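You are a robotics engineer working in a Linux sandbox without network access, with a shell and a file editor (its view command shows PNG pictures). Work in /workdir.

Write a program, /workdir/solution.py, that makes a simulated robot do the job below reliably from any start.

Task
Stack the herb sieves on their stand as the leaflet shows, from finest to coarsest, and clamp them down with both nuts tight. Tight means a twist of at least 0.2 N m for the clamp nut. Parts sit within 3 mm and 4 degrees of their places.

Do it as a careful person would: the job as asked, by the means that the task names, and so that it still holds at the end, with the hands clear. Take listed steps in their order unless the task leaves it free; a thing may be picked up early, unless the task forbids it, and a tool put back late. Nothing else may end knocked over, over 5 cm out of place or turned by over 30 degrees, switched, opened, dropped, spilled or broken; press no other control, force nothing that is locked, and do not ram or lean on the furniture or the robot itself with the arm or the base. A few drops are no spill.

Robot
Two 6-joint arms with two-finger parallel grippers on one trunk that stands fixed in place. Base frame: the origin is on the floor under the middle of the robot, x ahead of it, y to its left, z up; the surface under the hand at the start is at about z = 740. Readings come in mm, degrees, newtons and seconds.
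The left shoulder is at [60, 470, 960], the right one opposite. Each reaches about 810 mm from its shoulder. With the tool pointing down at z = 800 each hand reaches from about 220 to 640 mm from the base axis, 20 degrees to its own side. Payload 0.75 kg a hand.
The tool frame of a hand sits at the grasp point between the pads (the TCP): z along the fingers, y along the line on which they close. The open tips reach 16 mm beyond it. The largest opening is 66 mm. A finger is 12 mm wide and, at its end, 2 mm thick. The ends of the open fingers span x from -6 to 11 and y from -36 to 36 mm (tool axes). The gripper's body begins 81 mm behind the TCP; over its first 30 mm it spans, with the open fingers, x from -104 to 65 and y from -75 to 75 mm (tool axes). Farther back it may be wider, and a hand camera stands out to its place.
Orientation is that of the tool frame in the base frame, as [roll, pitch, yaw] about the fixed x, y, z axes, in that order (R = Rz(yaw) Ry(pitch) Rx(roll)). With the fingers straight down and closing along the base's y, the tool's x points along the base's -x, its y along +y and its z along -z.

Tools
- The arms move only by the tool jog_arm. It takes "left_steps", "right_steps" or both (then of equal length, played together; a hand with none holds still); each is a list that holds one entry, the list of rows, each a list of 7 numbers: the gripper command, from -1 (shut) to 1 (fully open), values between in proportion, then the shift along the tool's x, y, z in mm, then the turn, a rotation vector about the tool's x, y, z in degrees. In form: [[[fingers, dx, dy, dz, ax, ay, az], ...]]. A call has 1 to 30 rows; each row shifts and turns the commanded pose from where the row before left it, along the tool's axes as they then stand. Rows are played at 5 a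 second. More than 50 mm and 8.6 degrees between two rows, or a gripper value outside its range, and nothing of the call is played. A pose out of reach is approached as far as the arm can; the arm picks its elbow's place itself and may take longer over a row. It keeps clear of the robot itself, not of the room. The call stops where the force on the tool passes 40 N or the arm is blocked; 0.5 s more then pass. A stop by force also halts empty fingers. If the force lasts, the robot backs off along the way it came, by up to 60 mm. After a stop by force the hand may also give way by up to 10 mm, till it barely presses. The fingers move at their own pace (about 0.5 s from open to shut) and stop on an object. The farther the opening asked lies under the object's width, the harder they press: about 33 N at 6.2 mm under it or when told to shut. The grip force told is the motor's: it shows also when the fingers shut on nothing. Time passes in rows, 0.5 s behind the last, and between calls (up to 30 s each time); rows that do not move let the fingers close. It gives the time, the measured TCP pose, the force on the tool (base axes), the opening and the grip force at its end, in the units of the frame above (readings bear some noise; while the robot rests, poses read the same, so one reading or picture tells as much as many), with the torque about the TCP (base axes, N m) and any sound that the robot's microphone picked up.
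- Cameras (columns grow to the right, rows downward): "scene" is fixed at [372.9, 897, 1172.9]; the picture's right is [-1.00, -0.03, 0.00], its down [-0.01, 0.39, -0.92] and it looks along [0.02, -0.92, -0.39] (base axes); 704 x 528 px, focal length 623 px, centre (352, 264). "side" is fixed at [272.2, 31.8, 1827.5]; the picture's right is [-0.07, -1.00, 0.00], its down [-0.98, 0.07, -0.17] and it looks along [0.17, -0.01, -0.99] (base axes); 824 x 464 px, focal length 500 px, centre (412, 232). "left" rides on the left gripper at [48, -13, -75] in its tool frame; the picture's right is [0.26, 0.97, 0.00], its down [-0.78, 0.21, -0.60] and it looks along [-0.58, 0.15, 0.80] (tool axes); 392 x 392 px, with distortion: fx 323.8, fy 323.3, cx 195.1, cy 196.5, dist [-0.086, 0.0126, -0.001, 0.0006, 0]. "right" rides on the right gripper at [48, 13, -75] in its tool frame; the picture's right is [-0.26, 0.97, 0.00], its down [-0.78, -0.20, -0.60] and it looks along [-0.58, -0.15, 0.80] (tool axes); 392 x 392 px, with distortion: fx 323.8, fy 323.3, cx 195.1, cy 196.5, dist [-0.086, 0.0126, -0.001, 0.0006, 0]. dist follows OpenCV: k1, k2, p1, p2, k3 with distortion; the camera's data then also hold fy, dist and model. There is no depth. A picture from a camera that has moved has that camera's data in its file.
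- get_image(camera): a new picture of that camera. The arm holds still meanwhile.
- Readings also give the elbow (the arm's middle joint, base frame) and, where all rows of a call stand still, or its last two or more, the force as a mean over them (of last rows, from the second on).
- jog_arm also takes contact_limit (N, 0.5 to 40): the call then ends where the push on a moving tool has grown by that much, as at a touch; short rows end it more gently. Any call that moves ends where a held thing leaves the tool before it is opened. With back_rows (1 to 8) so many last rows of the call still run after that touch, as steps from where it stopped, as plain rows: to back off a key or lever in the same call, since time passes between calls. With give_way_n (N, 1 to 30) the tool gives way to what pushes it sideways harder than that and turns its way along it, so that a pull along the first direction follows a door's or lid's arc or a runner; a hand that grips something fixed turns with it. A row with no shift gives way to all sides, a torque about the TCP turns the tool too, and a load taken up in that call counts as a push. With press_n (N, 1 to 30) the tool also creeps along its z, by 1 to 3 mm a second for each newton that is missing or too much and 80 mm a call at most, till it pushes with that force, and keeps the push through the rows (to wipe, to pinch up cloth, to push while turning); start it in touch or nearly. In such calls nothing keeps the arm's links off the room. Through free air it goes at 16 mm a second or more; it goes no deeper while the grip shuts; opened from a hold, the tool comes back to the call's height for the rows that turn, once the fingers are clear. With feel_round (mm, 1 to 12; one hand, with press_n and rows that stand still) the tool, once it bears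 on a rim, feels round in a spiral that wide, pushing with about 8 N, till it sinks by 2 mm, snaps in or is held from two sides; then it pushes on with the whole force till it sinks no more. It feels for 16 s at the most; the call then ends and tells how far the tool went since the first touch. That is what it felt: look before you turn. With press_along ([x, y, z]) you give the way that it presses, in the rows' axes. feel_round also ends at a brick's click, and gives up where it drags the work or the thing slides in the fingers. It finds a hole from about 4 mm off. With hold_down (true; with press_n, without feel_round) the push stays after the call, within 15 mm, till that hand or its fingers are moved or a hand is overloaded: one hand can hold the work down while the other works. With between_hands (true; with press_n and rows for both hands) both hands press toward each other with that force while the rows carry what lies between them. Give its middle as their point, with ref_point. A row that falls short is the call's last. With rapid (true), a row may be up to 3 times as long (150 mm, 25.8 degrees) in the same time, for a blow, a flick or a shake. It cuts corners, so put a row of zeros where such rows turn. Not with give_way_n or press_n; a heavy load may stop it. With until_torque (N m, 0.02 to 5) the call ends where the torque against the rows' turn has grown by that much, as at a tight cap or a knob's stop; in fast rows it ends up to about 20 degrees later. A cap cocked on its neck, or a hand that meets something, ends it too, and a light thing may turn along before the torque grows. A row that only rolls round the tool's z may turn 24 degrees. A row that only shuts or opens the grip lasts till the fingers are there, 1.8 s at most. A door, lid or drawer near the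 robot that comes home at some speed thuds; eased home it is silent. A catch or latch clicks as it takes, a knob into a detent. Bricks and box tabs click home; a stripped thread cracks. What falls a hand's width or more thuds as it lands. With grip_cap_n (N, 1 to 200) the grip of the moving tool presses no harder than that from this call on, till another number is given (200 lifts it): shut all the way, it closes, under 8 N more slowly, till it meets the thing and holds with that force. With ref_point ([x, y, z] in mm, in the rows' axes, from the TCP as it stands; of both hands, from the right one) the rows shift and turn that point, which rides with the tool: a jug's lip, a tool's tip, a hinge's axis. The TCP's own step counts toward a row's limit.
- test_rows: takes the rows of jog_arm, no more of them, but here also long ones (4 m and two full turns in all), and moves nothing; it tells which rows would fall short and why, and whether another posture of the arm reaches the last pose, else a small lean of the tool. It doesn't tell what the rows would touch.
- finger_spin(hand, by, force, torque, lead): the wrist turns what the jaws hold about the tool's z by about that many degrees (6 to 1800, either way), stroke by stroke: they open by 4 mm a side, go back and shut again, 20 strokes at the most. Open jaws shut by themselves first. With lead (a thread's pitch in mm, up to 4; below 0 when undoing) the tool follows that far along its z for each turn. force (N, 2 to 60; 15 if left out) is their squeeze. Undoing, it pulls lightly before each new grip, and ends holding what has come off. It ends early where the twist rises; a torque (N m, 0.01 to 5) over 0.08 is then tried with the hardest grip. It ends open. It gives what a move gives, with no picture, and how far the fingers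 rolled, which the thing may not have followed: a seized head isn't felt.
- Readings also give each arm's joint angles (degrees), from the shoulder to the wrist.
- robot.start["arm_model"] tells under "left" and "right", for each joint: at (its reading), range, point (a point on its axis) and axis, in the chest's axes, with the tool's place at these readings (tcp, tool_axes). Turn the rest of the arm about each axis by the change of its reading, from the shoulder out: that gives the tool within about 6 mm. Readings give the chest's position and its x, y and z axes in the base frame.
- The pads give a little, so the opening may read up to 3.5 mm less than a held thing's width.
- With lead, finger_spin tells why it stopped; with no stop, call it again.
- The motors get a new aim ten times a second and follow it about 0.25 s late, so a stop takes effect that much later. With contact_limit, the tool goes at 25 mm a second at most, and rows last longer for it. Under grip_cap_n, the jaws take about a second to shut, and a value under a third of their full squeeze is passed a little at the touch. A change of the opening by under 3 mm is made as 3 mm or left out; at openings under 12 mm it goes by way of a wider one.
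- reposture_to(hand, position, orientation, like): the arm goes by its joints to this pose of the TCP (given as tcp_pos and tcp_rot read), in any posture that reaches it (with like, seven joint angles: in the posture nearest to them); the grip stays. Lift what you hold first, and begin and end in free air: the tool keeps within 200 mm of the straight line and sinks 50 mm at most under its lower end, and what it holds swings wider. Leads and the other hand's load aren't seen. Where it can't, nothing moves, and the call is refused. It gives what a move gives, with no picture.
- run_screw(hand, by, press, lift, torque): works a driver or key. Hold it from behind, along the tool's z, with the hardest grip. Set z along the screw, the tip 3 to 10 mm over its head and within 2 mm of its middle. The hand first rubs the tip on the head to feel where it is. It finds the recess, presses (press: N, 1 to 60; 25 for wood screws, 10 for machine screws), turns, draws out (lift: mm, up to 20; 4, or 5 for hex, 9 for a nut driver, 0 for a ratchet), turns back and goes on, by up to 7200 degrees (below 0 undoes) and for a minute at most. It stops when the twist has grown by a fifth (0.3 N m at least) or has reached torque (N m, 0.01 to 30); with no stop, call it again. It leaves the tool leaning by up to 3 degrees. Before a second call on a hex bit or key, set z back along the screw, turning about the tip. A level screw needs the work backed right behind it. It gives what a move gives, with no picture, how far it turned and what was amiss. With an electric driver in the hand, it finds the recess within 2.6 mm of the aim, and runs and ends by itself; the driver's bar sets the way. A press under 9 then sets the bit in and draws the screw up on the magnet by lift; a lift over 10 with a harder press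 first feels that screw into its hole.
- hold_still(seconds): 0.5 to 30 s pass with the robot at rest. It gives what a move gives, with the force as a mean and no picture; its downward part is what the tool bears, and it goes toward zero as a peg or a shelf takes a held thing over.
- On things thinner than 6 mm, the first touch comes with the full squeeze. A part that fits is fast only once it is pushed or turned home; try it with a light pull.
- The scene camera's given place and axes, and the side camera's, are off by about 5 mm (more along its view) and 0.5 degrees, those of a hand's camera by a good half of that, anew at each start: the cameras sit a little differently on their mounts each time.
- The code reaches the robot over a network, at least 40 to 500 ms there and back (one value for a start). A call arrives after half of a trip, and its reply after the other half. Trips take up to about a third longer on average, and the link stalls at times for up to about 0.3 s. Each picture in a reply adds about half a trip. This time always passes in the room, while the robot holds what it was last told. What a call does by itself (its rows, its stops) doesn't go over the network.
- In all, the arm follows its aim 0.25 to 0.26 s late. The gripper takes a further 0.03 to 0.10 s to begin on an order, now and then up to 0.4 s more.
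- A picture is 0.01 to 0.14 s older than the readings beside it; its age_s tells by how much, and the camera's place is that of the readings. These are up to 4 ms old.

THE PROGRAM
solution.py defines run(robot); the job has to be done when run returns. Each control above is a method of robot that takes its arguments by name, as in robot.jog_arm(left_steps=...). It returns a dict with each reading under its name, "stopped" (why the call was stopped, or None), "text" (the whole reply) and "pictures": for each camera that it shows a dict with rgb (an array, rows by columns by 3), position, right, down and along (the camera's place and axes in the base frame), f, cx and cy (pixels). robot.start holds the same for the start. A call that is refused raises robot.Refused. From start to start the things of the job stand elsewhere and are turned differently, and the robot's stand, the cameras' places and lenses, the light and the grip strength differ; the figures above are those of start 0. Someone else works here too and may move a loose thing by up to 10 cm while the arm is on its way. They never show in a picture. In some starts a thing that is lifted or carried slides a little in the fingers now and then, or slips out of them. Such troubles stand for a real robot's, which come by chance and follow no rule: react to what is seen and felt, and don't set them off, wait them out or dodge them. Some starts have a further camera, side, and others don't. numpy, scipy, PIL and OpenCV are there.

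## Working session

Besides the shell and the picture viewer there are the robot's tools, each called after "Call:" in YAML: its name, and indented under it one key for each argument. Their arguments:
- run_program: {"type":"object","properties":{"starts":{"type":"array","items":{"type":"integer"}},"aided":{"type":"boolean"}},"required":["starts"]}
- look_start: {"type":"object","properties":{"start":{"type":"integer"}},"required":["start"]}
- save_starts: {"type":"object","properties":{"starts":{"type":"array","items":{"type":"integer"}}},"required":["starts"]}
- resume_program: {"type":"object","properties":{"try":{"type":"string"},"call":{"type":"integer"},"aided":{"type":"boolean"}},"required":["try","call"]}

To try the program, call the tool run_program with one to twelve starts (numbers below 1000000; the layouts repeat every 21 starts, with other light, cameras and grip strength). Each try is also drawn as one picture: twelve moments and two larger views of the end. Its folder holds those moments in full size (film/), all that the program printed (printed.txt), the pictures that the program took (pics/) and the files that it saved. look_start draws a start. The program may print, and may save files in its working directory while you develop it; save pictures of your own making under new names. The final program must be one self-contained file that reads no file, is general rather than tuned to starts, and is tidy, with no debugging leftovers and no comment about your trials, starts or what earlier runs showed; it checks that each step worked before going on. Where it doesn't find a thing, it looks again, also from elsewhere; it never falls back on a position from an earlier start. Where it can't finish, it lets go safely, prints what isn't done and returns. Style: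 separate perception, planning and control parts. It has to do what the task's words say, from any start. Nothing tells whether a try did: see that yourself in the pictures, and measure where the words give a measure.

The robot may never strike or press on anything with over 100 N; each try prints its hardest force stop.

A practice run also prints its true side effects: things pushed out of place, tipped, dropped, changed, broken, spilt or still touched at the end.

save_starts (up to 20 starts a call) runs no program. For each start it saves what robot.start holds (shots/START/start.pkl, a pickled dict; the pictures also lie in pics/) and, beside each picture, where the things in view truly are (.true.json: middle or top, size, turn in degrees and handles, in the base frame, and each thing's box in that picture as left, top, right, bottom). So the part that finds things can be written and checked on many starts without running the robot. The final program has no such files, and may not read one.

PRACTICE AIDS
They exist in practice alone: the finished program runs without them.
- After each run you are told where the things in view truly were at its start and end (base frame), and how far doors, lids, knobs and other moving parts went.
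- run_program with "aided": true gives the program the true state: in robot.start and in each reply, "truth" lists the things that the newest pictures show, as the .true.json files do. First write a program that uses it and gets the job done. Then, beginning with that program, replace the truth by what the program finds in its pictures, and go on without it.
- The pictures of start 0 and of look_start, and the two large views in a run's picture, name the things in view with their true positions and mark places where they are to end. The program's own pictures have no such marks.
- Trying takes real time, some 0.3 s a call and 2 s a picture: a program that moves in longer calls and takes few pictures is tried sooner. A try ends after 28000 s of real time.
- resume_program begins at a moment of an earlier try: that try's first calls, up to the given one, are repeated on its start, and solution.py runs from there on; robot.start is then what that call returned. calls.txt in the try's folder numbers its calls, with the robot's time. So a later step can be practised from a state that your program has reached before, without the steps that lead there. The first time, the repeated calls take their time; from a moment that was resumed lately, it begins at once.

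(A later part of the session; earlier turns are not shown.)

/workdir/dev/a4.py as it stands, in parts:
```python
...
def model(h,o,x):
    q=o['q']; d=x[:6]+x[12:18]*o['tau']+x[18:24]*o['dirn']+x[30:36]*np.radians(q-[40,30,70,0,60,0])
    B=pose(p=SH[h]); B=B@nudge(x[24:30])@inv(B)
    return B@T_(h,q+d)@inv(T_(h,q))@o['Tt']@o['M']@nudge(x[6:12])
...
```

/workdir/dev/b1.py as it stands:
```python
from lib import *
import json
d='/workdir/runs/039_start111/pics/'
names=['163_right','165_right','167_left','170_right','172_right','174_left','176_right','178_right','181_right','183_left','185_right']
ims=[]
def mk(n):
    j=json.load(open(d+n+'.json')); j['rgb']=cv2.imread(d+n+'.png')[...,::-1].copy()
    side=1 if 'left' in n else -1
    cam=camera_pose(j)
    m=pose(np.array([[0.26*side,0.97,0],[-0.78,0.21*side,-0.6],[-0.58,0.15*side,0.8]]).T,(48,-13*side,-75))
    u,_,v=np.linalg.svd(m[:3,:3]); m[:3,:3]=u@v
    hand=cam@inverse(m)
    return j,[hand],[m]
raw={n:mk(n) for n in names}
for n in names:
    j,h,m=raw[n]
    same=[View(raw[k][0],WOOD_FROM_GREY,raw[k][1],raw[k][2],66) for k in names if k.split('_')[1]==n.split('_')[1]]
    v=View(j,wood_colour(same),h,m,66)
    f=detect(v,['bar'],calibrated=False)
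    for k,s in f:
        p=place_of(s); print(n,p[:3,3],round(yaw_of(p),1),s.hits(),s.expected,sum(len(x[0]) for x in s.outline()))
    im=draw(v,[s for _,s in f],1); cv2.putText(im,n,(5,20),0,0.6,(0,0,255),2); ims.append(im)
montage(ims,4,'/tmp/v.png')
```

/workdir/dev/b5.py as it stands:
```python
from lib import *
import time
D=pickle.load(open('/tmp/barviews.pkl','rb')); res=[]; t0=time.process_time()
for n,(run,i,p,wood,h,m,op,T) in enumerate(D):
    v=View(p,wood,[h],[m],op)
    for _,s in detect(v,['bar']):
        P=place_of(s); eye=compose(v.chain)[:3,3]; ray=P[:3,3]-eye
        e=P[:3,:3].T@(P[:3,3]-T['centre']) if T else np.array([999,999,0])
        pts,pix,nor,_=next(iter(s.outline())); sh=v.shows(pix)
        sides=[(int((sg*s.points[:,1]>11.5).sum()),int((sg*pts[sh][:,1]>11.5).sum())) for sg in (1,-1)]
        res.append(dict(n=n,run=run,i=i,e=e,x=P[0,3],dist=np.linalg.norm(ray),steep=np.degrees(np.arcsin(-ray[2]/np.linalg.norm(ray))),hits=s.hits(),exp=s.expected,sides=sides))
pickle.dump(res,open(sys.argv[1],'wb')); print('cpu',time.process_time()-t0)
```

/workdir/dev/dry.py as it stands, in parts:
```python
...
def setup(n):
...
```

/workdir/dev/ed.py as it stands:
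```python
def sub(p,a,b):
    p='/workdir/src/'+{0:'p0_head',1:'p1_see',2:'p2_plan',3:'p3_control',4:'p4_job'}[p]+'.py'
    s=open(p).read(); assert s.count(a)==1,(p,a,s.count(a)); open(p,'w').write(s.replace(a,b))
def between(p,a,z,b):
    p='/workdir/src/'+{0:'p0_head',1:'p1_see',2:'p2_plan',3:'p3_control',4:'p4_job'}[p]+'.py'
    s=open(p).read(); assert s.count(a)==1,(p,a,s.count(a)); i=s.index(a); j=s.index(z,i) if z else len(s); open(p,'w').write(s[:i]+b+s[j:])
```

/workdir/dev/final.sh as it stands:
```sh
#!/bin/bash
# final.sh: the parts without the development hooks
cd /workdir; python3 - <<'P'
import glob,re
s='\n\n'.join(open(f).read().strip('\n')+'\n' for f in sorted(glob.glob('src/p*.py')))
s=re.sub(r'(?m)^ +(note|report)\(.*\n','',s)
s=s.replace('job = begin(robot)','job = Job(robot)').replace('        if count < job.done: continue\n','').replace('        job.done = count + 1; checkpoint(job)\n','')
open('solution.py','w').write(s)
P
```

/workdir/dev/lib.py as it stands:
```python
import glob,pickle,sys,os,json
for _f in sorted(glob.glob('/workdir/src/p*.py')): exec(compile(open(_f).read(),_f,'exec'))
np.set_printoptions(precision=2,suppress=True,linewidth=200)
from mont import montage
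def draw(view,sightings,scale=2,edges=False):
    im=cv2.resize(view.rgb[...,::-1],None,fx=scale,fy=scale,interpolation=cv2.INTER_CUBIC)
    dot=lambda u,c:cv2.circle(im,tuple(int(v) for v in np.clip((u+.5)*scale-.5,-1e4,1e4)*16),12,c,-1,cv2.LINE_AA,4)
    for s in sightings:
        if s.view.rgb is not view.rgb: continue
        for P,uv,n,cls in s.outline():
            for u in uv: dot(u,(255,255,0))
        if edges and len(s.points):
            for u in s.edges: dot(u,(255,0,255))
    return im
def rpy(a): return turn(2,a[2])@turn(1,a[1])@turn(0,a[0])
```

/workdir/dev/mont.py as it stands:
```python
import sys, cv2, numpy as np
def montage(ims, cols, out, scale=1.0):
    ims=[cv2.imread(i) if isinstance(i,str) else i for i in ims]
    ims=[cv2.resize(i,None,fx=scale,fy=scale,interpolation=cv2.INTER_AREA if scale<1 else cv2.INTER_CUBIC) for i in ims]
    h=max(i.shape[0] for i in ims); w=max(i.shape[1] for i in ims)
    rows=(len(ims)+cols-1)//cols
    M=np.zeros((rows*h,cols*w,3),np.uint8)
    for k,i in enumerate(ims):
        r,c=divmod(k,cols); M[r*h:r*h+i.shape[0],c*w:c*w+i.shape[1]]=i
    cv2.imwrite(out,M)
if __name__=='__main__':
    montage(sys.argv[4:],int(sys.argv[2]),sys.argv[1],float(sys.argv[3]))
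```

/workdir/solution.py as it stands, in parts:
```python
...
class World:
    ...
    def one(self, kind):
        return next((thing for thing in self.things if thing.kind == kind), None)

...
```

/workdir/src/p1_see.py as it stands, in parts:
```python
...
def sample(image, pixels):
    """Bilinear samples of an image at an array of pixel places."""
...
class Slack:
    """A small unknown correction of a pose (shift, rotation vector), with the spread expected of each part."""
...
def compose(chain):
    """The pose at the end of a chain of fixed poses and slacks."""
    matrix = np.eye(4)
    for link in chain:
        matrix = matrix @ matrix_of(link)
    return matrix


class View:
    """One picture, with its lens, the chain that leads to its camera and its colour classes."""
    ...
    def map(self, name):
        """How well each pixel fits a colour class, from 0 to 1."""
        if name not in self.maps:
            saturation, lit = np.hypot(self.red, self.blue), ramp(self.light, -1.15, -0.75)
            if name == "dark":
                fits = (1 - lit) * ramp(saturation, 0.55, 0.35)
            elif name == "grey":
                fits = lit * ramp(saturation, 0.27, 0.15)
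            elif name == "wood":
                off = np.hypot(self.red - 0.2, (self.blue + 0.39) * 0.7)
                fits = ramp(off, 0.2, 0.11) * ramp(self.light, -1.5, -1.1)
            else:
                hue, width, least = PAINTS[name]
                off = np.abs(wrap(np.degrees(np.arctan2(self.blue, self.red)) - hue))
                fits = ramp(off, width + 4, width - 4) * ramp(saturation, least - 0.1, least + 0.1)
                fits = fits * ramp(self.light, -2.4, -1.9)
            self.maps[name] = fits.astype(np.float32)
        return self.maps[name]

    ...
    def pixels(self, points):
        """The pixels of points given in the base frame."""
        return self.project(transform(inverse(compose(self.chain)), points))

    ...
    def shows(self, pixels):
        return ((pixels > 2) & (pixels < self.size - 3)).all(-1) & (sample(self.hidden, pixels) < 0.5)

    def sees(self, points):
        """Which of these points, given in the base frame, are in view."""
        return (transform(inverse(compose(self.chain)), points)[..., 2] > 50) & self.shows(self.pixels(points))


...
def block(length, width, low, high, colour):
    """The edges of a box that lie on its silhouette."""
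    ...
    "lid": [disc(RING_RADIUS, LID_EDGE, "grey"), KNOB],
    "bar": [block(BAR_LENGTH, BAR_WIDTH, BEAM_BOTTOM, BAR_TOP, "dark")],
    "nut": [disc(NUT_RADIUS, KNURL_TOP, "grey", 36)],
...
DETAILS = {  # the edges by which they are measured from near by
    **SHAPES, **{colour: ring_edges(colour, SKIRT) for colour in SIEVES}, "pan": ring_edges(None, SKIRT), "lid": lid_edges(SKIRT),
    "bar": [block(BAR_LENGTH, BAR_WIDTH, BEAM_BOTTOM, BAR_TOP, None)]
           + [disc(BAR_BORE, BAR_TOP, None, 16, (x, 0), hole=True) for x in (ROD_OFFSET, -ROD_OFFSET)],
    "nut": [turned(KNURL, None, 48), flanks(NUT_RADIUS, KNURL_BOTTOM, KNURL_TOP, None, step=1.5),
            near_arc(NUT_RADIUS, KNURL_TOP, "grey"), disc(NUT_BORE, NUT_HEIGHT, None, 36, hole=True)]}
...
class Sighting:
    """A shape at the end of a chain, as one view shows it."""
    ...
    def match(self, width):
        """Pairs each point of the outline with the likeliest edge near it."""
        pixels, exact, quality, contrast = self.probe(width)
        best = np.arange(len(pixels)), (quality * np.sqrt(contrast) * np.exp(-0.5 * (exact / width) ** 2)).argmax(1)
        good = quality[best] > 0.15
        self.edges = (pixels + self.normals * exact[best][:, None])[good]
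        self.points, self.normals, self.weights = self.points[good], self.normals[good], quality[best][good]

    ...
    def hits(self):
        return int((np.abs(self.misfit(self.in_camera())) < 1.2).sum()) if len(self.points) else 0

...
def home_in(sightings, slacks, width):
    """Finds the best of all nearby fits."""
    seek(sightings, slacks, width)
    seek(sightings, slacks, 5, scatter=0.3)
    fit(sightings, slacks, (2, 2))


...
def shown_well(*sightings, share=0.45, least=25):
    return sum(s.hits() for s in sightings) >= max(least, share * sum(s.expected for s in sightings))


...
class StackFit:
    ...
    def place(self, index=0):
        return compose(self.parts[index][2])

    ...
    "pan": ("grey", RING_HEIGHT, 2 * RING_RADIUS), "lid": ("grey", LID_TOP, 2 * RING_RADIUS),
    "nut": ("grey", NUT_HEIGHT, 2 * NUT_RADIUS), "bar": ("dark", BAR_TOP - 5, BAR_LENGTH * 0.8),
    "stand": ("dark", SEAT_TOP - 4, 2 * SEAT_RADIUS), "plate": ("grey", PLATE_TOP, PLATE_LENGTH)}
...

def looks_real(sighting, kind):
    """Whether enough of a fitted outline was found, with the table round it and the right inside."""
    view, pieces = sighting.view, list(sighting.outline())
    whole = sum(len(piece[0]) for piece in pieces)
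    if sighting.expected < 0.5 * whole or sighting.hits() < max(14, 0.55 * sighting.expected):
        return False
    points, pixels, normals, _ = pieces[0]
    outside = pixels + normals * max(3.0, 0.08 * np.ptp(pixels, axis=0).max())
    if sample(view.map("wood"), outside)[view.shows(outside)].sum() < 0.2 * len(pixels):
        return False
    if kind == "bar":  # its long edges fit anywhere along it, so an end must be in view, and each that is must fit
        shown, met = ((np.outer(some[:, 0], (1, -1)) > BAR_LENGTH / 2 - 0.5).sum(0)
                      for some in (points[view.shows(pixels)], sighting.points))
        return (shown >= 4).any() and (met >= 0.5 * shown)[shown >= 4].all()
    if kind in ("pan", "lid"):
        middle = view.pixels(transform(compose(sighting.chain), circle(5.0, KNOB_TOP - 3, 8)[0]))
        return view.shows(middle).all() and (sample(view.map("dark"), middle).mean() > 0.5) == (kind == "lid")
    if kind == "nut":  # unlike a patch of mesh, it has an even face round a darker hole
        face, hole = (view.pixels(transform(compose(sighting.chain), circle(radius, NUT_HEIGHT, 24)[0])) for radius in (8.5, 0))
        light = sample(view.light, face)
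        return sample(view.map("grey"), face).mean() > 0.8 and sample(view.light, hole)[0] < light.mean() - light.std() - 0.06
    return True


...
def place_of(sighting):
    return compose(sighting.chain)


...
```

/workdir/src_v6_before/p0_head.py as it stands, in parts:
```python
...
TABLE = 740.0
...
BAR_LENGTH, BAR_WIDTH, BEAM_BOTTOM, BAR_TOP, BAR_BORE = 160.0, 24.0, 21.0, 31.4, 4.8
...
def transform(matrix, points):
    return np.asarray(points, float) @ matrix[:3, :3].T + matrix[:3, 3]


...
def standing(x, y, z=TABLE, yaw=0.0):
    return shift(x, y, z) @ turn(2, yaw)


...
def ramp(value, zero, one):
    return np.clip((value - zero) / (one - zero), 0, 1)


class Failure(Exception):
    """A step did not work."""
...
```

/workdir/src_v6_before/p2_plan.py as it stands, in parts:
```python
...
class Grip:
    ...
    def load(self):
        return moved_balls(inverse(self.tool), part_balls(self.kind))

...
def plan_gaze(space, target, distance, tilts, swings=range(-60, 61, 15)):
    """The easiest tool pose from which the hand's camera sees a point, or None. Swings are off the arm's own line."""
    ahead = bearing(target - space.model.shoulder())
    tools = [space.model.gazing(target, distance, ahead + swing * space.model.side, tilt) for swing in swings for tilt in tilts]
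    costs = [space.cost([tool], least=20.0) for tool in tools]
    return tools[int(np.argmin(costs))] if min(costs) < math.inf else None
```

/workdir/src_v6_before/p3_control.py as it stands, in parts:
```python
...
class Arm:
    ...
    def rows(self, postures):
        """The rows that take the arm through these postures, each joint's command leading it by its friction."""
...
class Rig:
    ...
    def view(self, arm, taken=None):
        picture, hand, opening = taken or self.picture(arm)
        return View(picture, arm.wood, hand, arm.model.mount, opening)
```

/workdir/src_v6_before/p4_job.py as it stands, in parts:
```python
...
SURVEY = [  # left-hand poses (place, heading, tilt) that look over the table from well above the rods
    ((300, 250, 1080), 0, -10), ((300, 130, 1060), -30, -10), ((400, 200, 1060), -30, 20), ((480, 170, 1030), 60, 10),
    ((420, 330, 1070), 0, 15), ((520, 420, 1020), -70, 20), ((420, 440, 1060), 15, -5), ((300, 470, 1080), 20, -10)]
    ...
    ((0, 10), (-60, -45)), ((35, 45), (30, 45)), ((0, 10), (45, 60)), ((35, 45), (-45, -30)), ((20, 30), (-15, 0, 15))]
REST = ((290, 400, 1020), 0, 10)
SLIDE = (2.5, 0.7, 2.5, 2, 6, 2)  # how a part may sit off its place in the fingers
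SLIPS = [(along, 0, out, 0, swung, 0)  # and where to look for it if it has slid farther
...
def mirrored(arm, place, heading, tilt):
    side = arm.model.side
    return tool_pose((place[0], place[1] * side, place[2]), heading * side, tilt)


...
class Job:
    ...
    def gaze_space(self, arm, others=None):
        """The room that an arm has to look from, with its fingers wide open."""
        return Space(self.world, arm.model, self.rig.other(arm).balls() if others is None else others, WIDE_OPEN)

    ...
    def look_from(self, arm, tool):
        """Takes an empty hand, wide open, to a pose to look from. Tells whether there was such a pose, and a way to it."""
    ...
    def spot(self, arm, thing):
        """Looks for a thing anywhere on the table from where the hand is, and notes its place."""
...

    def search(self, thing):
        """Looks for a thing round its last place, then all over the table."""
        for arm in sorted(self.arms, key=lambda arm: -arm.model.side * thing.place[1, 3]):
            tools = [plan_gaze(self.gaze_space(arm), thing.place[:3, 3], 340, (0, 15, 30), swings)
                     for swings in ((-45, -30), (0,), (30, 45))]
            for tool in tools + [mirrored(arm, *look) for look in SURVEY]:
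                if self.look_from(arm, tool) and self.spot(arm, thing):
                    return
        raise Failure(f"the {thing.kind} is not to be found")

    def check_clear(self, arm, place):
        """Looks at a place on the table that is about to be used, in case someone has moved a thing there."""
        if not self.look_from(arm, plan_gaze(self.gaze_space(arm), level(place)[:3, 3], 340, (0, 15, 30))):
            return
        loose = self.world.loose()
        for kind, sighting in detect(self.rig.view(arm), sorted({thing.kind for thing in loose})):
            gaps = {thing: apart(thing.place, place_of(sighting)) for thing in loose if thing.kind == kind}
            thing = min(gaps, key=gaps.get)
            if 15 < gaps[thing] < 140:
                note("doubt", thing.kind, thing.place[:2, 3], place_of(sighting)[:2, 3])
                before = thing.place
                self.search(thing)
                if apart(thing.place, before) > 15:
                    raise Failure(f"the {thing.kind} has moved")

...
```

View /tmp/v.png

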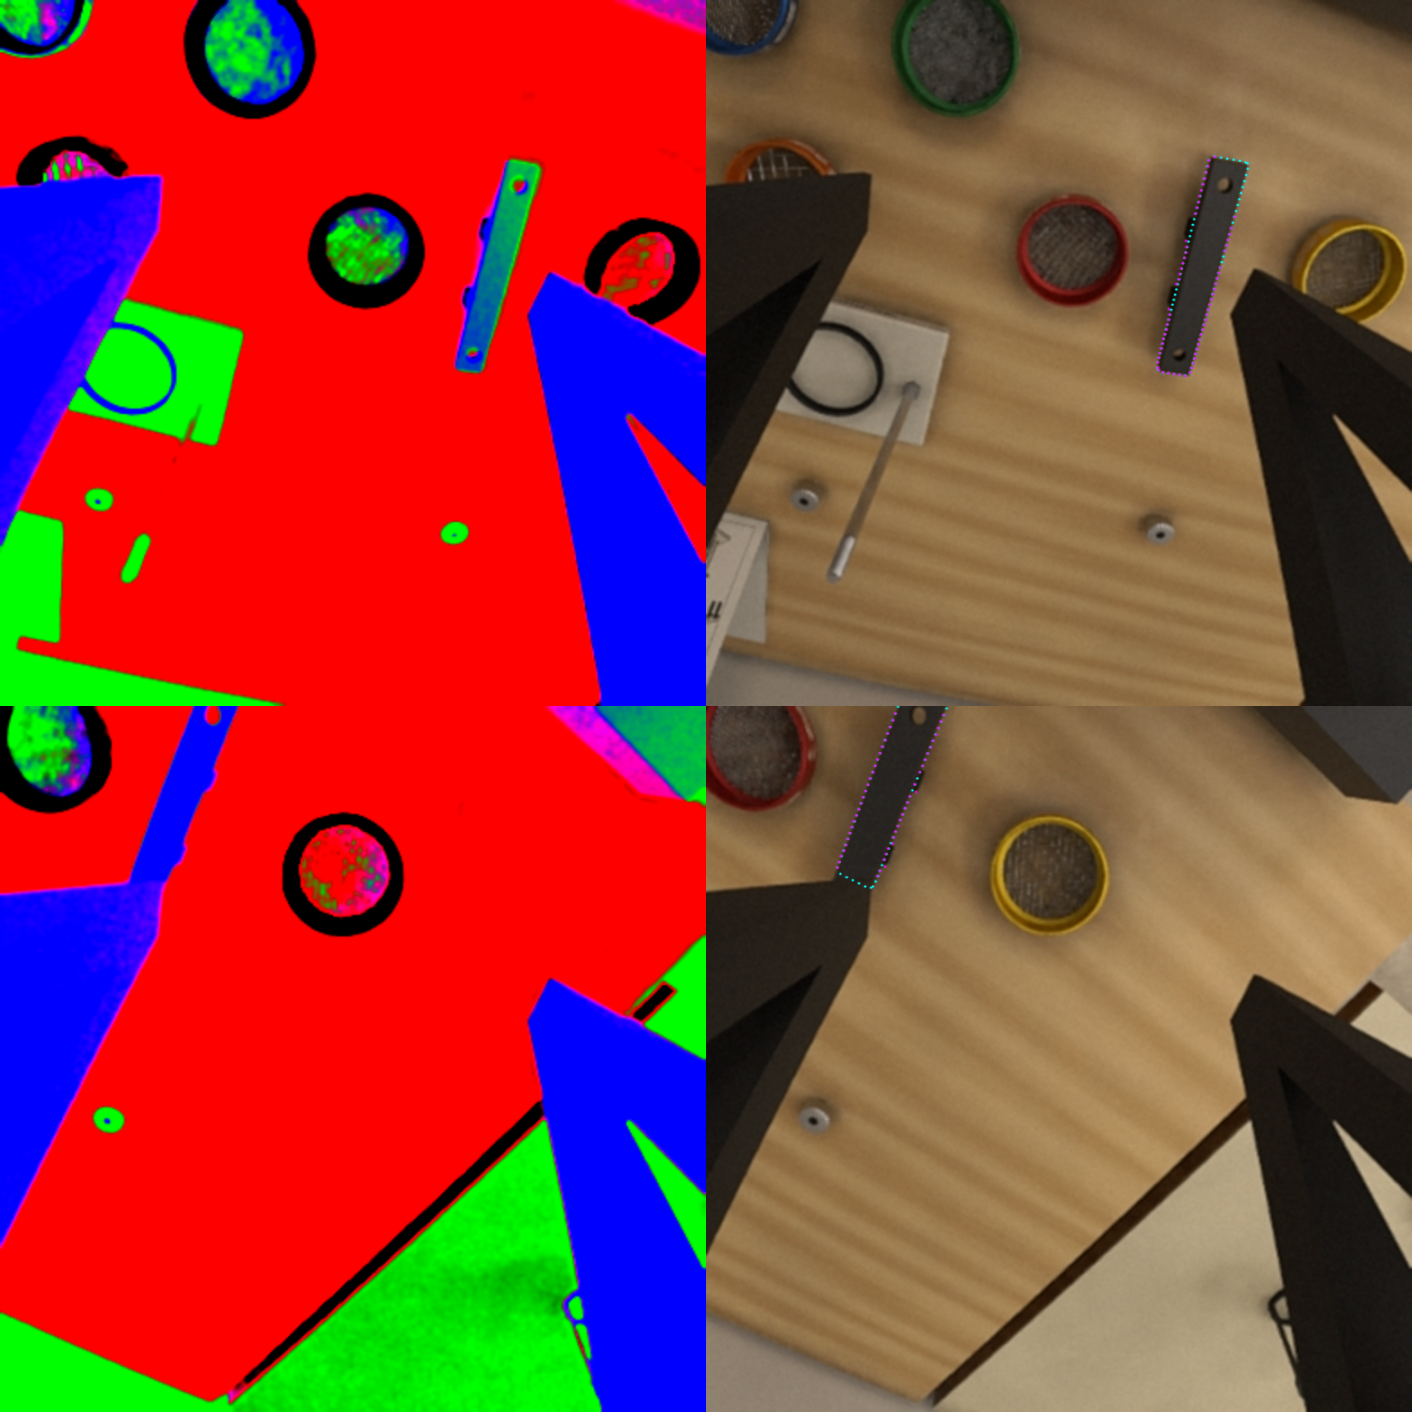

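```bash
cd /workdir/dev && cat > b8.py <<'E'
from lib import *
D=pickle.load(open('/tmp/barviews.pkl','rb')); rows=[]
for run,i,p,wood,h,m,op,T in D:
    if not T or i>130: continue
    v=View(p,wood,[h],[m],op); P=standing(*T['centre'][:2],TABLE,T['yaw'])
    ray=P[:3,3]-compose(v.chain)[:3,3]; st=np.degrees(np.arcsin(-ray[2]/np.linalg.norm(ray)))
    if st<30 or np.linalg.norm(ray)>650: continue
    sl=Slack(6,6,1,.3,.3,2); s=Sighting(v,DETAILS['bar'][:1],[P,sl]); s.match(3)
    if s.expected<40: continue
    home_in([s],[sl],12)
    if s.hits()<0.6*s.expected: continue
    pts=transform(place_of(s),[(x,0,BAR_TOP) for x in (-75,-50,-30,-10,10,30,50,75)]); ok=v.sees(pts); u=v.pixels(pts)[ok]
    if ok.sum()<3: continue
    L=sample(v.light,u); S=np.hypot(sample(v.red,u),sample(v.blue,u)); rows.append((np.sort(L)[-2],np.median(L),np.median(S),st)); 
    if np.sort(L)[-2]>-1.1: print(run,i,round(st),L,np.median(S).round(2))
R=np.array(rows); print(len(R)); print(np.percentile(R,[0,10,50,90,97,100],axis=0))
E
python3 b8.py
```

```text
033_start30 3 70 [-1.04 -1.03 -1.  ] 0.02
033_start30 6 75 [-1.12 -1.16 -1.14 -1.13 -1.13 -1.09 -1.09 -1.07] 0.02
033_start33 2 68 [-0.85 -0.89 -0.91 -0.95 -0.95 -1.   -1.02 -1.05] 0.01
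033_start33 11 51 [-0.77 -0.79 -0.79 -0.77 -0.81] 0.02
033_start33 30 54 [-0.8  -0.85 -1.06 -1.08] 0.02
033_start34 6 59 [-1.01 -1.03 -1.07 -1.09 -1.11] 0.01
034_start36 2 71 [-1.02 -1.04 -1.07 -1.07 -1.09 -1.09 -1.1  -1.09] 0.03
034_start36 5 65 [-0.9  -0.94 -0.96 -0.97 -0.99] 0.01
034_start36 11 68 [-0.76 -0.8  -0.84 -0.88 -0.91 -0.94 -0.99 -1.02] 0.01
034_start38 5 65 [-1.07 -1.08 -1.11 -1.15 -1.15 -1.16 -1.17 -1.2 ] 0.02
034_start38 6 57 [-1.   -1.   -1.06 -1.06 -1.07] 0.01
034_start38 9 50 [-0.91 -0.98 -0.97 -0.97 -0.97] 0.01
034_start38 31 45 [-1.05 -1.04 -1.09 -1.06 -1.05 -1.1  -1.14 -1.12] 0.03
034_start38 43 39 [-1.03 -1.05 -1.1  -1.1  -1.1  -1.11 -1.13] 0.03
034_start38 49 58 [-0.88 -0.92 -0.94 -1.01] 0.01
034_start39 5 63 [-1.14 -1.1  -1.08 -1.06] 0.01
034_start39 11 75 [-1.   -0.99 -0.97 -0.95 -0.95] 0.02
034_start39 72 35 [-0.91 -0.86 -0.9  -0.86 -0.86 -0.88 -0.86 -0.54] 0.02
035_start24 6 59 [-0.96 -1.01 -1.07 -1.09 -1.13 -1.11] 0.02
035_start26 5 39 [-0.1  -0.08 -0.07 -0.08 -0.07 -0.09  0.77 -0.06] 0.28
035_start26 18 43 [-0.88 -1.08 -1.16 -1.08 -1.07 -1.11 -1.11 -1.2 ] 0.03
035_start26 42 32 [-0.98 -1.05 -1.11 -1.15 -1.12 -1.08] 0.02
035_start40 3 66 [-0.87 -0.85 -0.82 -0.79 -0.75] 0.01
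035_start40 6 77 [-1.1  -1.12 -1.07 -1.06 -1.02 -0.95 -0.95 -0.89] 0.02
035_start40 53 54 [-1.09 -1.06 -1.03 -1.03 -0.99 -0.94 -0.89] 0.01
035_start41 6 57 [-1.14 -1.14 -1.14 -1.13 -1.09 -1.09 -1.08 -1.05] 0.01
035_start41 9 54 [-0.99 -0.97 -0.97 -0.96 -0.95 -0.95 -0.92 -0.89] 0.01
036_start24 6 59 [-0.97 -1.   -1.05 -1.09 -1.12 -1.1 ] 0.03
036_start24 59 32 [-0.71 -0.92 -0.91 -0.99 -1.01 -0.97 -0.97 -1.04] 0.03
036_start24 99 68 [-0.92 -0.94 -1.   -1.07 -1.04 -1.06 -1.06] 0.01
036_start26 18 42 [-0.89 -1.08 -1.12 -1.07 -1.13 -1.11 -1.09 -1.21] 0.02
036_start26 48 30 [-0.51 -1.05 -1.02 -1.06 -1.08 -1.08 -1.1  -1.23] 0.03
036_start44 6 57 [-1.06 -1.07 -1.1 ] 0.02
036_start44 9 50 [-1.01 -1.   -1.04] 0.01
036_start44 26 36 [-1.04 -1.07 -1.06 -1.03 -1.01 -1.03 -1.   -0.81] 0.03
036_start44 31 47 [-1.03 -1.06 -1.04 -1.06 -1.07 -1.04 -1.09] 0.03
036_start44 37 39 [-1.1  -1.08 -1.07 -0.96] 0.03
036_start44 44 39 [-0.96 -1.01 -1.01 -1.02 -1.03 -1.04 -0.98 -1.  ] 0.03
036_start44 111 67 [-1.07 -1.04 -1.03 -1.01 -1.04 -1.04 -1.06 -1.07] 0.02
036_start46 6 71 [-1.1  -1.09 -1.07 -1.07 -1.06 -1.05] 0.01
036_start46 37 44 [-1.02 -0.94 -0.89 -0.84 -0.77 -0.71 -0.65 -0.54] 0.02
85
[[-1.31 -1.31  0.01 30.39]
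 [-1.24 -1.26  0.01 38.87]
 [-1.11 -1.14  0.03 53.97]
 [-0.91 -0.96  0.04 69.57]
 [-0.78 -0.81  0.05 75.16]
 [-0.06 -0.07  0.28 76.78]]
```

```bash
cd /workdir/dev && python3 - <<'E'
from ed import *
sub(1,'''            elif name == "grey":
''','''            elif name == "slate":  # the bar, which is dark but for a sheen on its top
                fits = np.maximum(self.map("dark"), ramp(self.light, -0.5, -0.72) * ramp(saturation, 0.27, 0.15))
            elif name == "grey":
''')
sub(1,'''"bar": [block(BAR_LENGTH, BAR_WIDTH, BEAM_BOTTOM, BAR_TOP, "dark")]''','''"bar": [block(BAR_LENGTH, BAR_WIDTH, BEAM_BOTTOM, BAR_TOP, "slate")]''')
sub(1,'''"bar": ("dark", BAR_TOP - 5''','''"bar": ("slate", BAR_TOP - 5''')
between(1,'''    if kind == "bar":  # its long edges fit anywhere''','''    if kind in ("pan", "lid"):
        middle''','''    if kind == "bar":  # its long sides alone would fit anywhere along it, and one of them fits any dark strip
        shown, met = on_bar_sides(points[view.shows(pixels)]), on_bar_sides(sighting.points)
        ends, long_sides = in_view = shown >= 4
        return ends.any() and long_sides.all() and (met >= 0.5 * shown)[in_view].all()
''')
sub(1,'''def looks_real(sighting, kind):''','''def on_bar_sides(points):
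    """How many points of the bar's outline lie on each of its ends, and how many on each of its long sides."""
    half = np.array([BAR_LENGTH, BAR_WIDTH]) / 2
    return np.array([(side * points[:, :2] > half - 0.5).sum(0) for side in (1, -1)]).T


def looks_real(sighting, kind):''')
E
cat > b9.py <<'E'
import pickle,numpy as np,sys,collections
for f in sys.argv[1:]:
    R=pickle.load(open(f,'rb')); print(f)
    good=lambda r: np.hypot(*r['e'][:2])<14+12*(r['dist']>540)
    print(' good in survey', dict(collections.Counter(r['run'][:3]+r['run'][9:] for r in R if good(r) and r['i']<46)))
    print(' good',sum(map(good,R)),'bad',sum(not good(r) for r in R),'bad in survey',sum(not good(r) and r['i']<46 for r in R))
    if f==sys.argv[-1]:
        for r in R:
            if not good(r): print('  ',r['run'][:3],r['run'][9:],r['i'],np.round(r['e'][:2]),'x',round(r['x']),'d',round(r['dist']),'steep',round(r['steep']),r['hits'],r['exp'],r['sides'])
E
sed 's#/workdir/src/#/workdir/src_v6_before/#' lib.py > libold.py; sed 's/from lib /from libold /' b5.py > b5old.py
(OMP_NUM_THREADS=1 python3 b5old.py /tmp/old.pkl &  OMP_NUM_THREADS=1 timeout 550 python3 b5.py /tmp/new2.pkl; wait); python3 b9.py /tmp/old.pkl /tmp/new2.pkl
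```

```text
cpu 59.384620176
cpu 261.215993643
/tmp/old.pkl
 good in survey {'03330': 2, '03331': 2, '03332': 1, '03333': 1, '03334': 2, '03435': 2, '03436': 2, '03437': 6, '03438': 6, '03439': 4, '03521': 3, '03524': 1, '03526': 5, '03540': 1, '03541': 5, '03624': 2, '03626': 8, '03644': 4, '03646': 3}
 good 79 bad 85 bad in survey 7
/tmp/new2.pkl
 good in survey {'03330': 2, '03331': 3, '03332': 2, '03333': 3, '03334': 3, '03435': 2, '03436': 3, '03437': 6, '03438': 5, '03439': 5, '03521': 3, '03524': 2, '03526': 4, '03540': 1, '03541': 5, '03624': 2, '03626': 7, '03644': 4, '03646': 4}
 good 133 bad 32 bad in survey 2
   033 30 297 [561. -21.] x 402 d 694 steep 21 56 92 [(39, 41), (24, 41)]
   033 33 577 [  36. -122.] x 490 d 681 steep 23 65 92 [(41, 41), (34, 41)]
   033 34 267 [-84.  13.] x 534 d 754 steep 23 56 92 [(33, 41), (28, 41)]
   033 34 270 [-176.   18.] x 505 d 670 steep 26 63 92 [(41, 41), (39, 41)]
   033 34 281 [-180.   16.] x 503 d 668 steep 26 72 92 [(41, 41), (39, 41)]
   033 34 284 [-181.   16.] x 503 d 667 steep 26 69 92 [(41, 41), (35, 41)]
   033 34 287 [-181.   16.] x 503 d 667 steep 26 70 92 [(41, 41), (36, 41)]
   033 34 290 [-182.   17.] x 502 d 665 steep 26 70 92 [(41, 41), (36, 41)]
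   033 34 294 [-108.   13.] x 526 d 733 steep 24 61 92 [(36, 41), (27, 41)]
   033 34 315 [-197.   30.] x 494 d 590 steep 27 51 92 [(35, 41), (28, 41)]
   034 37 44 [-13.   8.] x 664 d 525 steep 21 86 92 [(41, 41), (41, 41)]
   034 38 413 [-82.  -3.] x 554 d 753 steep 21 52 92 [(26, 41), (24, 41)]
   034 38 425 [-76.  -4.] x 560 d 758 steep 21 52 92 [(26, 41), (23, 41)]
   034 38 429 [-71.  -3.] x 565 d 760 steep 21 51 92 [(25, 41), (21, 41)]
   035 21 292 [137. -41.] x 487 d 651 steep 27 54 92 [(33, 41), (29, 41)]
   035 21 308 [118. -30.] x 478 d 634 steep 28 52 92 [(27, 41), (31, 41)]
   035 24 24 [ 228. -629.] x 632 d 573 steep 48 55 92 [(32, 41), (22, 41)]
   035 24 166 [64. -1.] x 467 d 473 steep 20 44 74 [(22, 37), (18, 32)]
   035 24 210 [65. -1.] x 468 d 482 steep 23 45 69 [(22, 35), (18, 29)]
   035 24 240 [64.  0.] x 467 d 482 steep 24 42 68 [(18, 34), (21, 29)]
   035 24 244 [64.  0.] x 467 d 483 steep 24 42 70 [(19, 35), (21, 30)]
   035 40 53 [310. 196.] x 158 d 605 steep 30 60 67 [(18, 19), (41, 41)]
   035 40 288 [ 134. -122.] x 566 d 665 steep 26 57 92 [(38, 41), (31, 41)]
   035 40 295 [ 141. -117.] x 566 d 669 steep 26 62 92 [(37, 41), (31, 41)]
   035 40 358 [198. -69.] x 506 d 699 steep 22 58 92 [(41, 41), (31, 41)]
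   035 40 361 [223. -65.] x 509 d 721 steep 22 54 92 [(41, 41), (23, 41)]
   035 40 365 [187. -63.] x 502 d 688 steep 23 60 92 [(39, 41), (36, 41)]
   036 24 162 [72. -0.] x 476 d 476 steep 20 42 71 [(21, 36), (16, 30)]
   036 24 200 [72.  1.] x 476 d 483 steep 23 47 72 [(24, 36), (19, 31)]
   036 24 215 [71.  1.] x 475 d 483 steep 23 42 72 [(20, 36), (19, 31)]
   036 24 223 [71.  2.] x 475 d 483 steep 24 42 72 [(19, 36), (21, 31)]
   036 24 321 [361. -47.] x 535 d 829 steep 17 60 92 [(41, 41), (31, 41)]
```

```bash
cd /workdir && cmp solution.py dev/final_v1.txt && echo "solution.py still the tested final"; cd dev; python3 - <<'E'
import pickle,numpy as np,collections
R=pickle.load(open('/tmp/new2.pkl','rb'))
good=lambda r: np.hypot(*r['e'][:2])<14+12*(r['dist']>540)
runs=sorted({r['run'] for r in R})
for share,steep in ((0,0),(0.7,0),(0.75,0),(0.8,0),(0.65,30),(0.7,30),(0.7,33)):
    K=[r for r in R if r['hits']>=share*r['exp'] and r['steep']>=steep]
    c=collections.Counter(r['run'] for r in K if good(r) and r['i']<46)
    print(share,steep,'good',sum(map(good,K)),'bad',sum(not good(r) for r in K),[c[x] for x in runs])
E
grep -n "def plan_gaze" -A22 ../solution.py
```

```text
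solution.py still the tested final
0 0 good 133 bad 32 [2, 3, 2, 3, 3, 2, 3, 6, 5, 5, 3, 2, 4, 1, 5, 2, 7, 4, 4]
0.7 0 good 124 bad 7 [2, 3, 2, 3, 3, 2, 3, 5, 5, 5, 3, 2, 4, 1, 5, 2, 7, 3, 4]
0.75 0 good 116 bad 6 [2, 3, 2, 3, 2, 2, 3, 5, 5, 5, 3, 2, 3, 1, 5, 2, 3, 3, 4]
0.8 0 good 109 bad 2 [2, 3, 2, 3, 2, 2, 3, 5, 5, 5, 3, 2, 2, 1, 5, 2, 2, 2, 4]
0.65 30 good 70 bad 1 [1, 1, 2, 3, 3, 2, 3, 6, 5, 5, 3, 2, 4, 1, 5, 2, 4, 3, 4]
0.7 30 good 69 bad 1 [1, 1, 2, 3, 3, 2, 3, 5, 5, 5, 3, 2, 4, 1, 5, 2, 4, 3, 4]
0.7 33 good 64 bad 0 [1, 1, 2, 3, 2, 2, 3, 5, 5, 4, 3, 2, 3, 1, 5, 2, 4, 3, 4]
1386:def plan_gaze(space, target, distance, tilts, swings=range(-60, 61, 15)):
1387-    """The easiest tool pose from which the hand's camera sees a point, or None. Swings are off the arm's own line."""
1388-    ahead = bearing(target - space.model.shoulder())
1389-    tools = [space.model.gazing(target, distance, ahead + swing * space.model.side, tilt) for swing in swings for tilt in tilts]
1390-    costs = [space.cost([tool], least=20.0) for tool in tools]
1391-    return tools[int(np.argmin(costs))] if min(costs) < math.inf else None
1392-
1393-
1394-# ---------------------------------------------------------------------------------------------
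1395-# Control: moving the soft arms
1396-# ---------------------------------------------------------------------------------------------
1397-
1398-FAST, STEADY, SLOW = 34.0, 14.0, 6.0  # mm in a row
1399-ROW_TURN, ROWS_IN_CALL = 7.0, 30
1400-SHUT = 0.0
1401-SWING_STIFFNESS = 2.5  # N m for each degree
1402-
1403-
1404-def read_pose(reply, name):
1405-    roll, pitch, yaw = reply[f"{name}_tcp_rot"]
1406-    return shift(*reply[f"{name}_tcp_pos"]) @ turn(2, yaw) @ turn(1, pitch) @ turn(0, roll)
1407-
1408-
```

```bash
cd /workdir/dev && python3 - <<'E'
from ed import *
sub(1,'''        return ends.any() and long_sides.all() and (met >= 0.5 * shown)[in_view].all()
''','''        return ends.any() and long_sides.all() and (met >= 0.5 * shown)[in_view].all() and shown_well(sighting, share=0.75)
''')
between(4,'''    def search(self, thing):''','''    def check_clear(''','''    def lookouts(self, arm, place):
        """Poses from which a hand sees a place from several sides, and then all of its own side of the table."""
        for swings in ((-45, -30), (0,), (30, 45)):
            yield plan_gaze(self.gaze_space(arm), place[:3, 3], 340, (0, 15, 30), swings)
        yield from (mirrored(arm, *look) for look in SURVEY)
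        for x, y in FURTHER_LOOKS:
            yield plan_gaze(self.gaze_space(arm), np.array([x, y * arm.model.side, TABLE]), 340, (0, 15, 30))

    def search(self, thing):
        """Looks for a thing round its last place, then all over the table."""
        for arm in sorted(self.arms, key=lambda arm: -arm.model.side * thing.place[1, 3]):
            if any(self.look_from(arm, tool) and self.spot(arm, thing) for tool in self.lookouts(arm, thing.place)):
                return
        raise Failure(f"the {thing.kind} is not to be found")

''')
sub(4,'''REST = ((290, 400, 1020), 0, 10)
''','''FURTHER_LOOKS = [(330, 80), (330, 260), (330, 440), (560, 440), (560, 260), (560, 80)]  # spots on the table's left half
REST = ((290, 400, 1020), 0, 10)
''')
E
python3 b1.py; cat dry.py | head -60; (OMP_NUM_THREADS=1 timeout 500 python3 b5.py /tmp/new3.pkl); python3 b9.py /tmp/new3.pkl
```

```text
163_right [ 389.54 -249.24  730.7 ] 130.3 66 72 92
165_right [ 394.23 -239.75  736.48] 130.6 86 92 92
170_right [ 389.58 -249.71  730.96] 130.3 67 74 92
172_right [ 397.04 -237.51  737.46] 130.2 75 81 92
176_right [ 389.49 -249.17  730.44] 130.5 67 74 92
178_right [ 397.05 -236.85  739.38] 130.6 58 69 92
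181_right [ 391.71 -240.5   736.42] 130.6 81 88 92
185_right [ 389.57 -249.51  730.38] 130.3 65 72 92
"""Dry run of the job with perception replaced by the truth."""
import sys,os; sys.path.insert(0,'/workdir/dev')
import mock,t4,lib,truth
from lib import *
G=lib.__dict__
def setup(n):
    robot=mock.Mock(n); w,_=t4.true_world(n); job=Job(robot); job.world=w
    for a in job.arms: a.friction.state[:]=[0,.03]; a.wood=np.array([.2,-.4])
    jog=robot.jog_arm; calls=[0,0]
    def j(**k):
        o=jog(**k); calls[0]+=1; calls[1]+=max(len(v[0]) for v in k.values() if isinstance(v,list))
        for a in job.arms:
            if a.asked_opening>0: o[a.name+'_opening']=a.asked_opening
            else: o[a.name+'_opening']=job.held[a][1].width if job.held[a] else job._w
        return o
    robot.jog_arm=j
    take=job.take
    def take2(thing,move): job._w=move.grip.width; take(thing,move); job._w=8
    job.take=take2; job.confirm=lambda a,t:True; job._w=8
    class V:
        def __init__(s,a): s.hand=[a.tool(),Slack(0,0,0,0,0,0),np.eye(4)]
        def behind(s,*a): return s
    job.rig.view=lambda a,t=None:V(a)
    job.in_hand=lambda a:inverse(job.held[a][1].tool)
    def find(s,loose=None,*a):
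        if loose: s.parts.insert(0,loose)
        return True
    StackFit.find=find
    G['detect']=lambda *a:[]; notes=[]; G['report']=G['checkpoint']=lambda *a:None; G['TRIES']=1; G['note']=lambda *a:notes.append(' '.join(map(str,a)))
    for a in job.arms: job.rig.move({a:[a.model.solve(mirrored(a,*SURVEY[-1]))]})
    return job,calls,notes
def go(n,skip):
    job,calls,notes=setup(n); G['begin']=lambda r:job; job.done=1; job.search=lambda t:None; job.give_up=lambda:notes.append('FAIL')
    job.rig.robot.Refused=KeyboardInterrupt
    def roll(arm,angle,*a,**k):
        job._w=25; job.rig.step({arm:[arm.joints()+[0,0,0,0,0,angle]]}); return .4
    job.rig.roll=roll
    rh=job.rods_held
    def rods_held(g): job._w=8; return rh(g)
    job.rods_held=rods_held
    if skip:
        job.done=9
        for k in STACK_ORDER: job.world.one(k).seat=shift(z=LEVELS[k])
        job.world.place_stand(job.world.one('stand').place)
    G['print']=lambda s:s.startswith('Stop') and notes.append('FAIL '+s[:130])
    run(None); print(n,calls,end=' ')
    print('; '.join(x for x in notes if not x.startswith((' ','rods','end')) and (os.environ.get('A') or x.startswith(('carry','FAIL')) or ' 4' in x or ' 5' in x and 'haul' not in x)))
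if __name__=='__main__':
    np.set_printoptions(precision=0,legacy='1.25')
    for n in map(int,sys.argv[2:]): go(n,sys.argv[1]=='end')
cpu 315.597300739
/tmp/new3.pkl
 good in survey {'03330': 2, '03331': 3, '03332': 2, '03333': 3, '03334': 2, '03435': 2, '03436': 3, '03437': 5, '03438': 5, '03439': 5, '03521': 3, '03524': 2, '03526': 3, '03540': 1, '03541': 5, '03624': 2, '03626': 4, '03644': 3, '03646': 4}
 good 121 bad 6 bad in survey 1
   033 34 281 [-180.   16.] x 503 d 668 steep 26 72 92 [(41, 41), (39, 41)]
   033 34 284 [-181.   16.] x 503 d 667 steep 26 69 92 [(41, 41), (35, 41)]
   033 34 287 [-181.   16.] x 503 d 667 steep 26 70 92 [(41, 41), (36, 41)]
   033 34 290 [-182.   17.] x 502 d 665 steep 26 70 92 [(41, 41), (36, 41)]
   034 37 44 [-13.   8.] x 664 d 525 steep 21 86 92 [(41, 41), (41, 41)]
   035 40 53 [310. 196.] x 158 d 605 steep 30 60 67 [(18, 19), (41, 41)]
```

View /tmp/v.png

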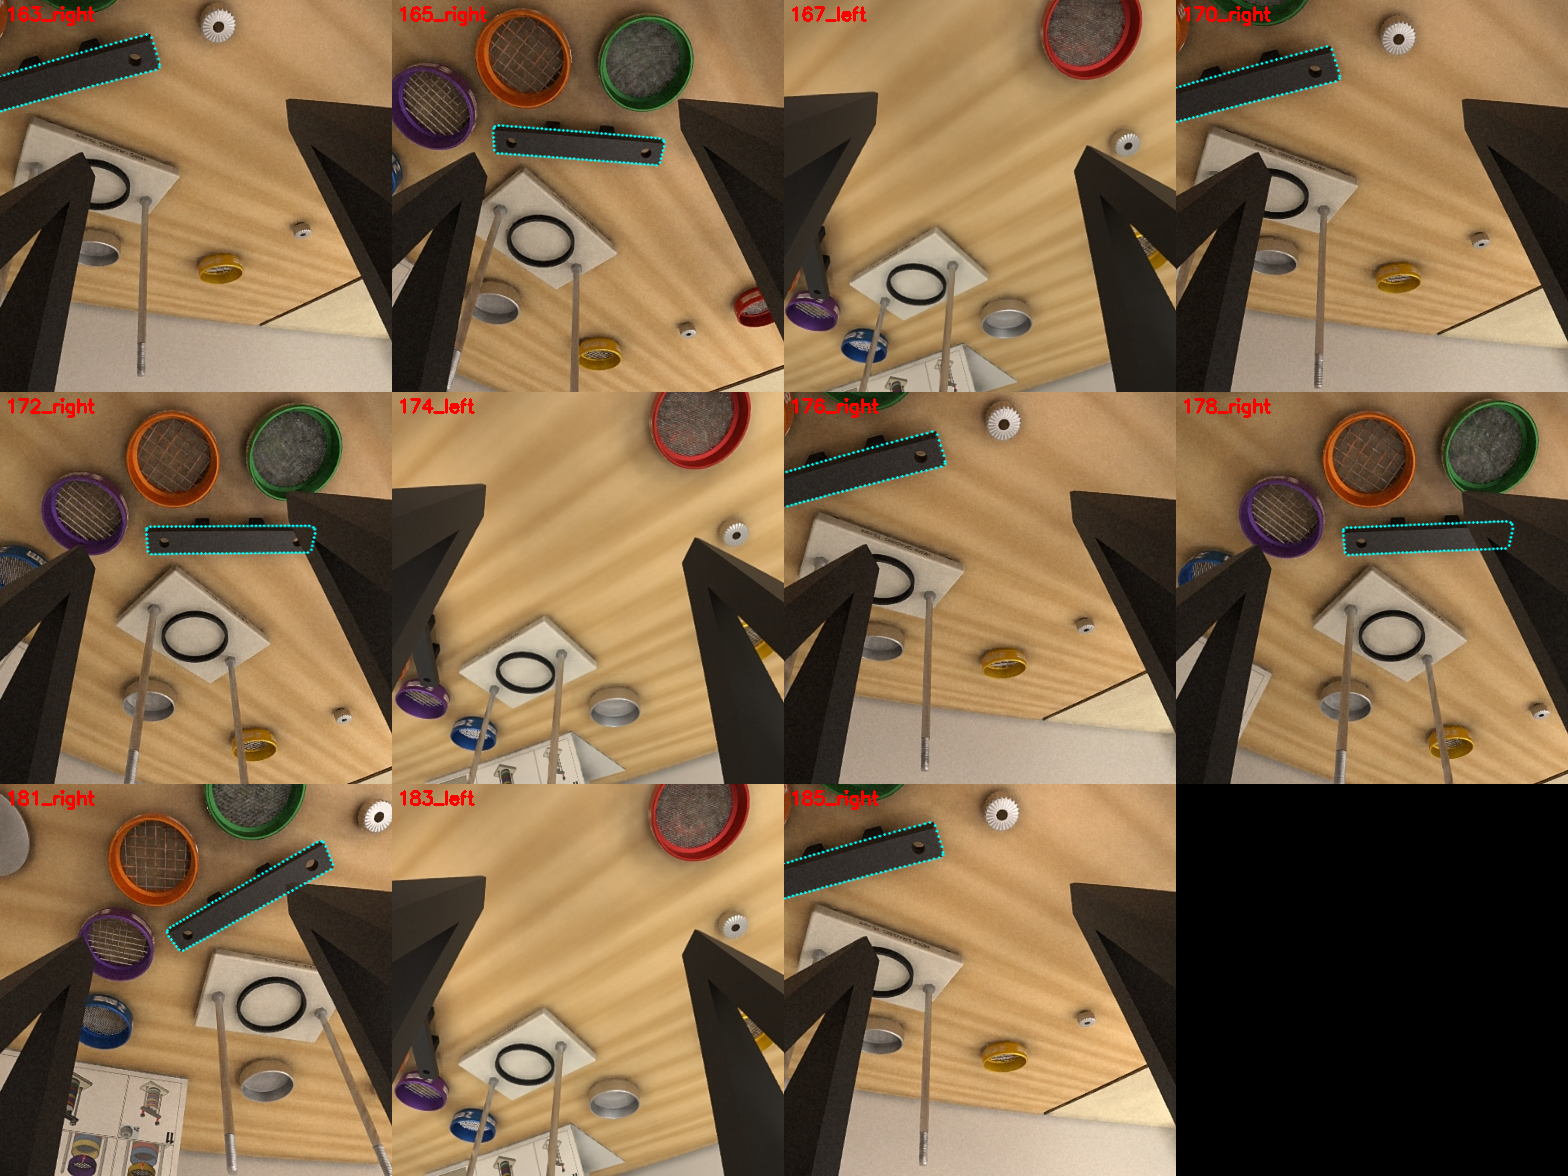

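```bash
cd /workdir/dev && python3 - <<'E'
import dry
from lib import *
job,_,_=dry.setup(3)
for a in job.arms:
    L=list(job.lookouts(a,job.world.one('bar').place))
    print(a.name,[None if t is None else bool(job.look_from(a,t)) for t in L])
E
cd /workdir && dev/final.sh && python3 -m py_compile solution.py && diff dev/final_v1.txt solution.py; awk 'length>132' solution.py | wc -l; python3 -m pyflakes solution.py 2>&1 | head; cp solution.py dev/final_v2.txt
```

```text
left [True, True, True, True, True, True, True, True, True, True, True, True, True, True, True, True, True]
right [True, True, True, True, True, True, True, True, True, True, True, True, True, True, True, True, True]
229a230,231
>             elif name == "slate":  # the bar, which is dark but for a sheen on its top
>                 fits = np.maximum(self.map("dark"), ramp(self.light, -0.5, -0.72) * ramp(saturation, 0.27, 0.15))
394c396
<     "bar": [block(BAR_LENGTH, BAR_WIDTH, BEAM_BOTTOM, BAR_TOP, "dark")],
---
>     "bar": [block(BAR_LENGTH, BAR_WIDTH, BEAM_BOTTOM, BAR_TOP, "slate")],
661c663
<     "nut": ("grey", NUT_HEIGHT, 2 * NUT_RADIUS), "bar": ("dark", BAR_TOP - 5, BAR_LENGTH * 0.8),
---
>     "nut": ("grey", NUT_HEIGHT, 2 * NUT_RADIUS), "bar": ("slate", BAR_TOP - 5, BAR_LENGTH * 0.8),
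702a705,710
> def on_bar_sides(points):
>     """How many points of the bar's outline lie on each of its ends, and how many on each of its long sides."""
>     half = np.array([BAR_LENGTH, BAR_WIDTH]) / 2
>     return np.array([(side * points[:, :2] > half - 0.5).sum(0) for side in (1, -1)]).T
> 
> 
709c717
<     _, pixels, normals, _ = pieces[0]
---
>     points, pixels, normals, _ = pieces[0]
712a721,724
>     if kind == "bar":  # its long sides alone would fit anywhere along it, and one of them fits any dark strip
>         shown, met = on_bar_sides(points[view.shows(pixels)]), on_bar_sides(sighting.points)
>         ends, long_sides = in_view = shown >= 4
>         return ends.any() and long_sides.all() and (met >= 0.5 * shown)[in_view].all() and shown_well(sighting, share=0.75)
731,734c743,749
<     slack = Slack(25, 25, *loose, 8 * (kind in OBLONG))
<     sighting = Sighting(view, SHAPES[kind], [found, slack])
<     fit([sighting], [slack], (8, 5, 3, 2))
<     return sighting if looks_real(sighting, kind) and abs(slack.value[2]) < 4 * loose[0] else None
---
>     for along in sorted(range(-80, 81, 10), key=abs) if kind == "bar" else (0,):
>         slack = Slack(25, 25, *loose, 8 * (kind in OBLONG))
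>         sighting = Sighting(view, SHAPES[kind], [found @ shift(along), slack])
>         fit([sighting], [slack], (8, 5, 3, 2))
>         if looks_real(sighting, kind) and abs(slack.value[2]) < 4 * loose[0]:
>             return sighting
>     return None
1658a1674
> FURTHER_LOOKS = [(330, 80), (330, 260), (330, 440), (560, 440), (560, 260), (560, 80)]  # spots on the table's left half
1821a1838,1845
>     def lookouts(self, arm, place):
>         """Poses from which a hand sees a place from several sides, and then all of its own side of the table."""
>         for swings in ((-45, -30), (0,), (30, 45)):
>             yield plan_gaze(self.gaze_space(arm), place[:3, 3], 340, (0, 15, 30), swings)
>         yield from (mirrored(arm, *look) for look in SURVEY)
>         for x, y in FURTHER_LOOKS:
>             yield plan_gaze(self.gaze_space(arm), np.array([x, y * arm.model.side, TABLE]), 340, (0, 15, 30))
> 
1825,1829c1849,1850
<             tools = [plan_gaze(self.gaze_space(arm), thing.place[:3, 3], 340, (0, 15, 30), swings)
<                      for swings in ((-45, -30), (0,), (30, 45))]
<             for tool in tools + [mirrored(arm, *look) for look in SURVEY]:
<                 if self.look_from(arm, tool) and self.spot(arm, thing):
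<                     return
---
>             if any(self.look_from(arm, tool) and self.spot(arm, thing) for tool in self.lookouts(arm, thing.place)):
>                 return
0
python3.13: No module named pyflakes
```

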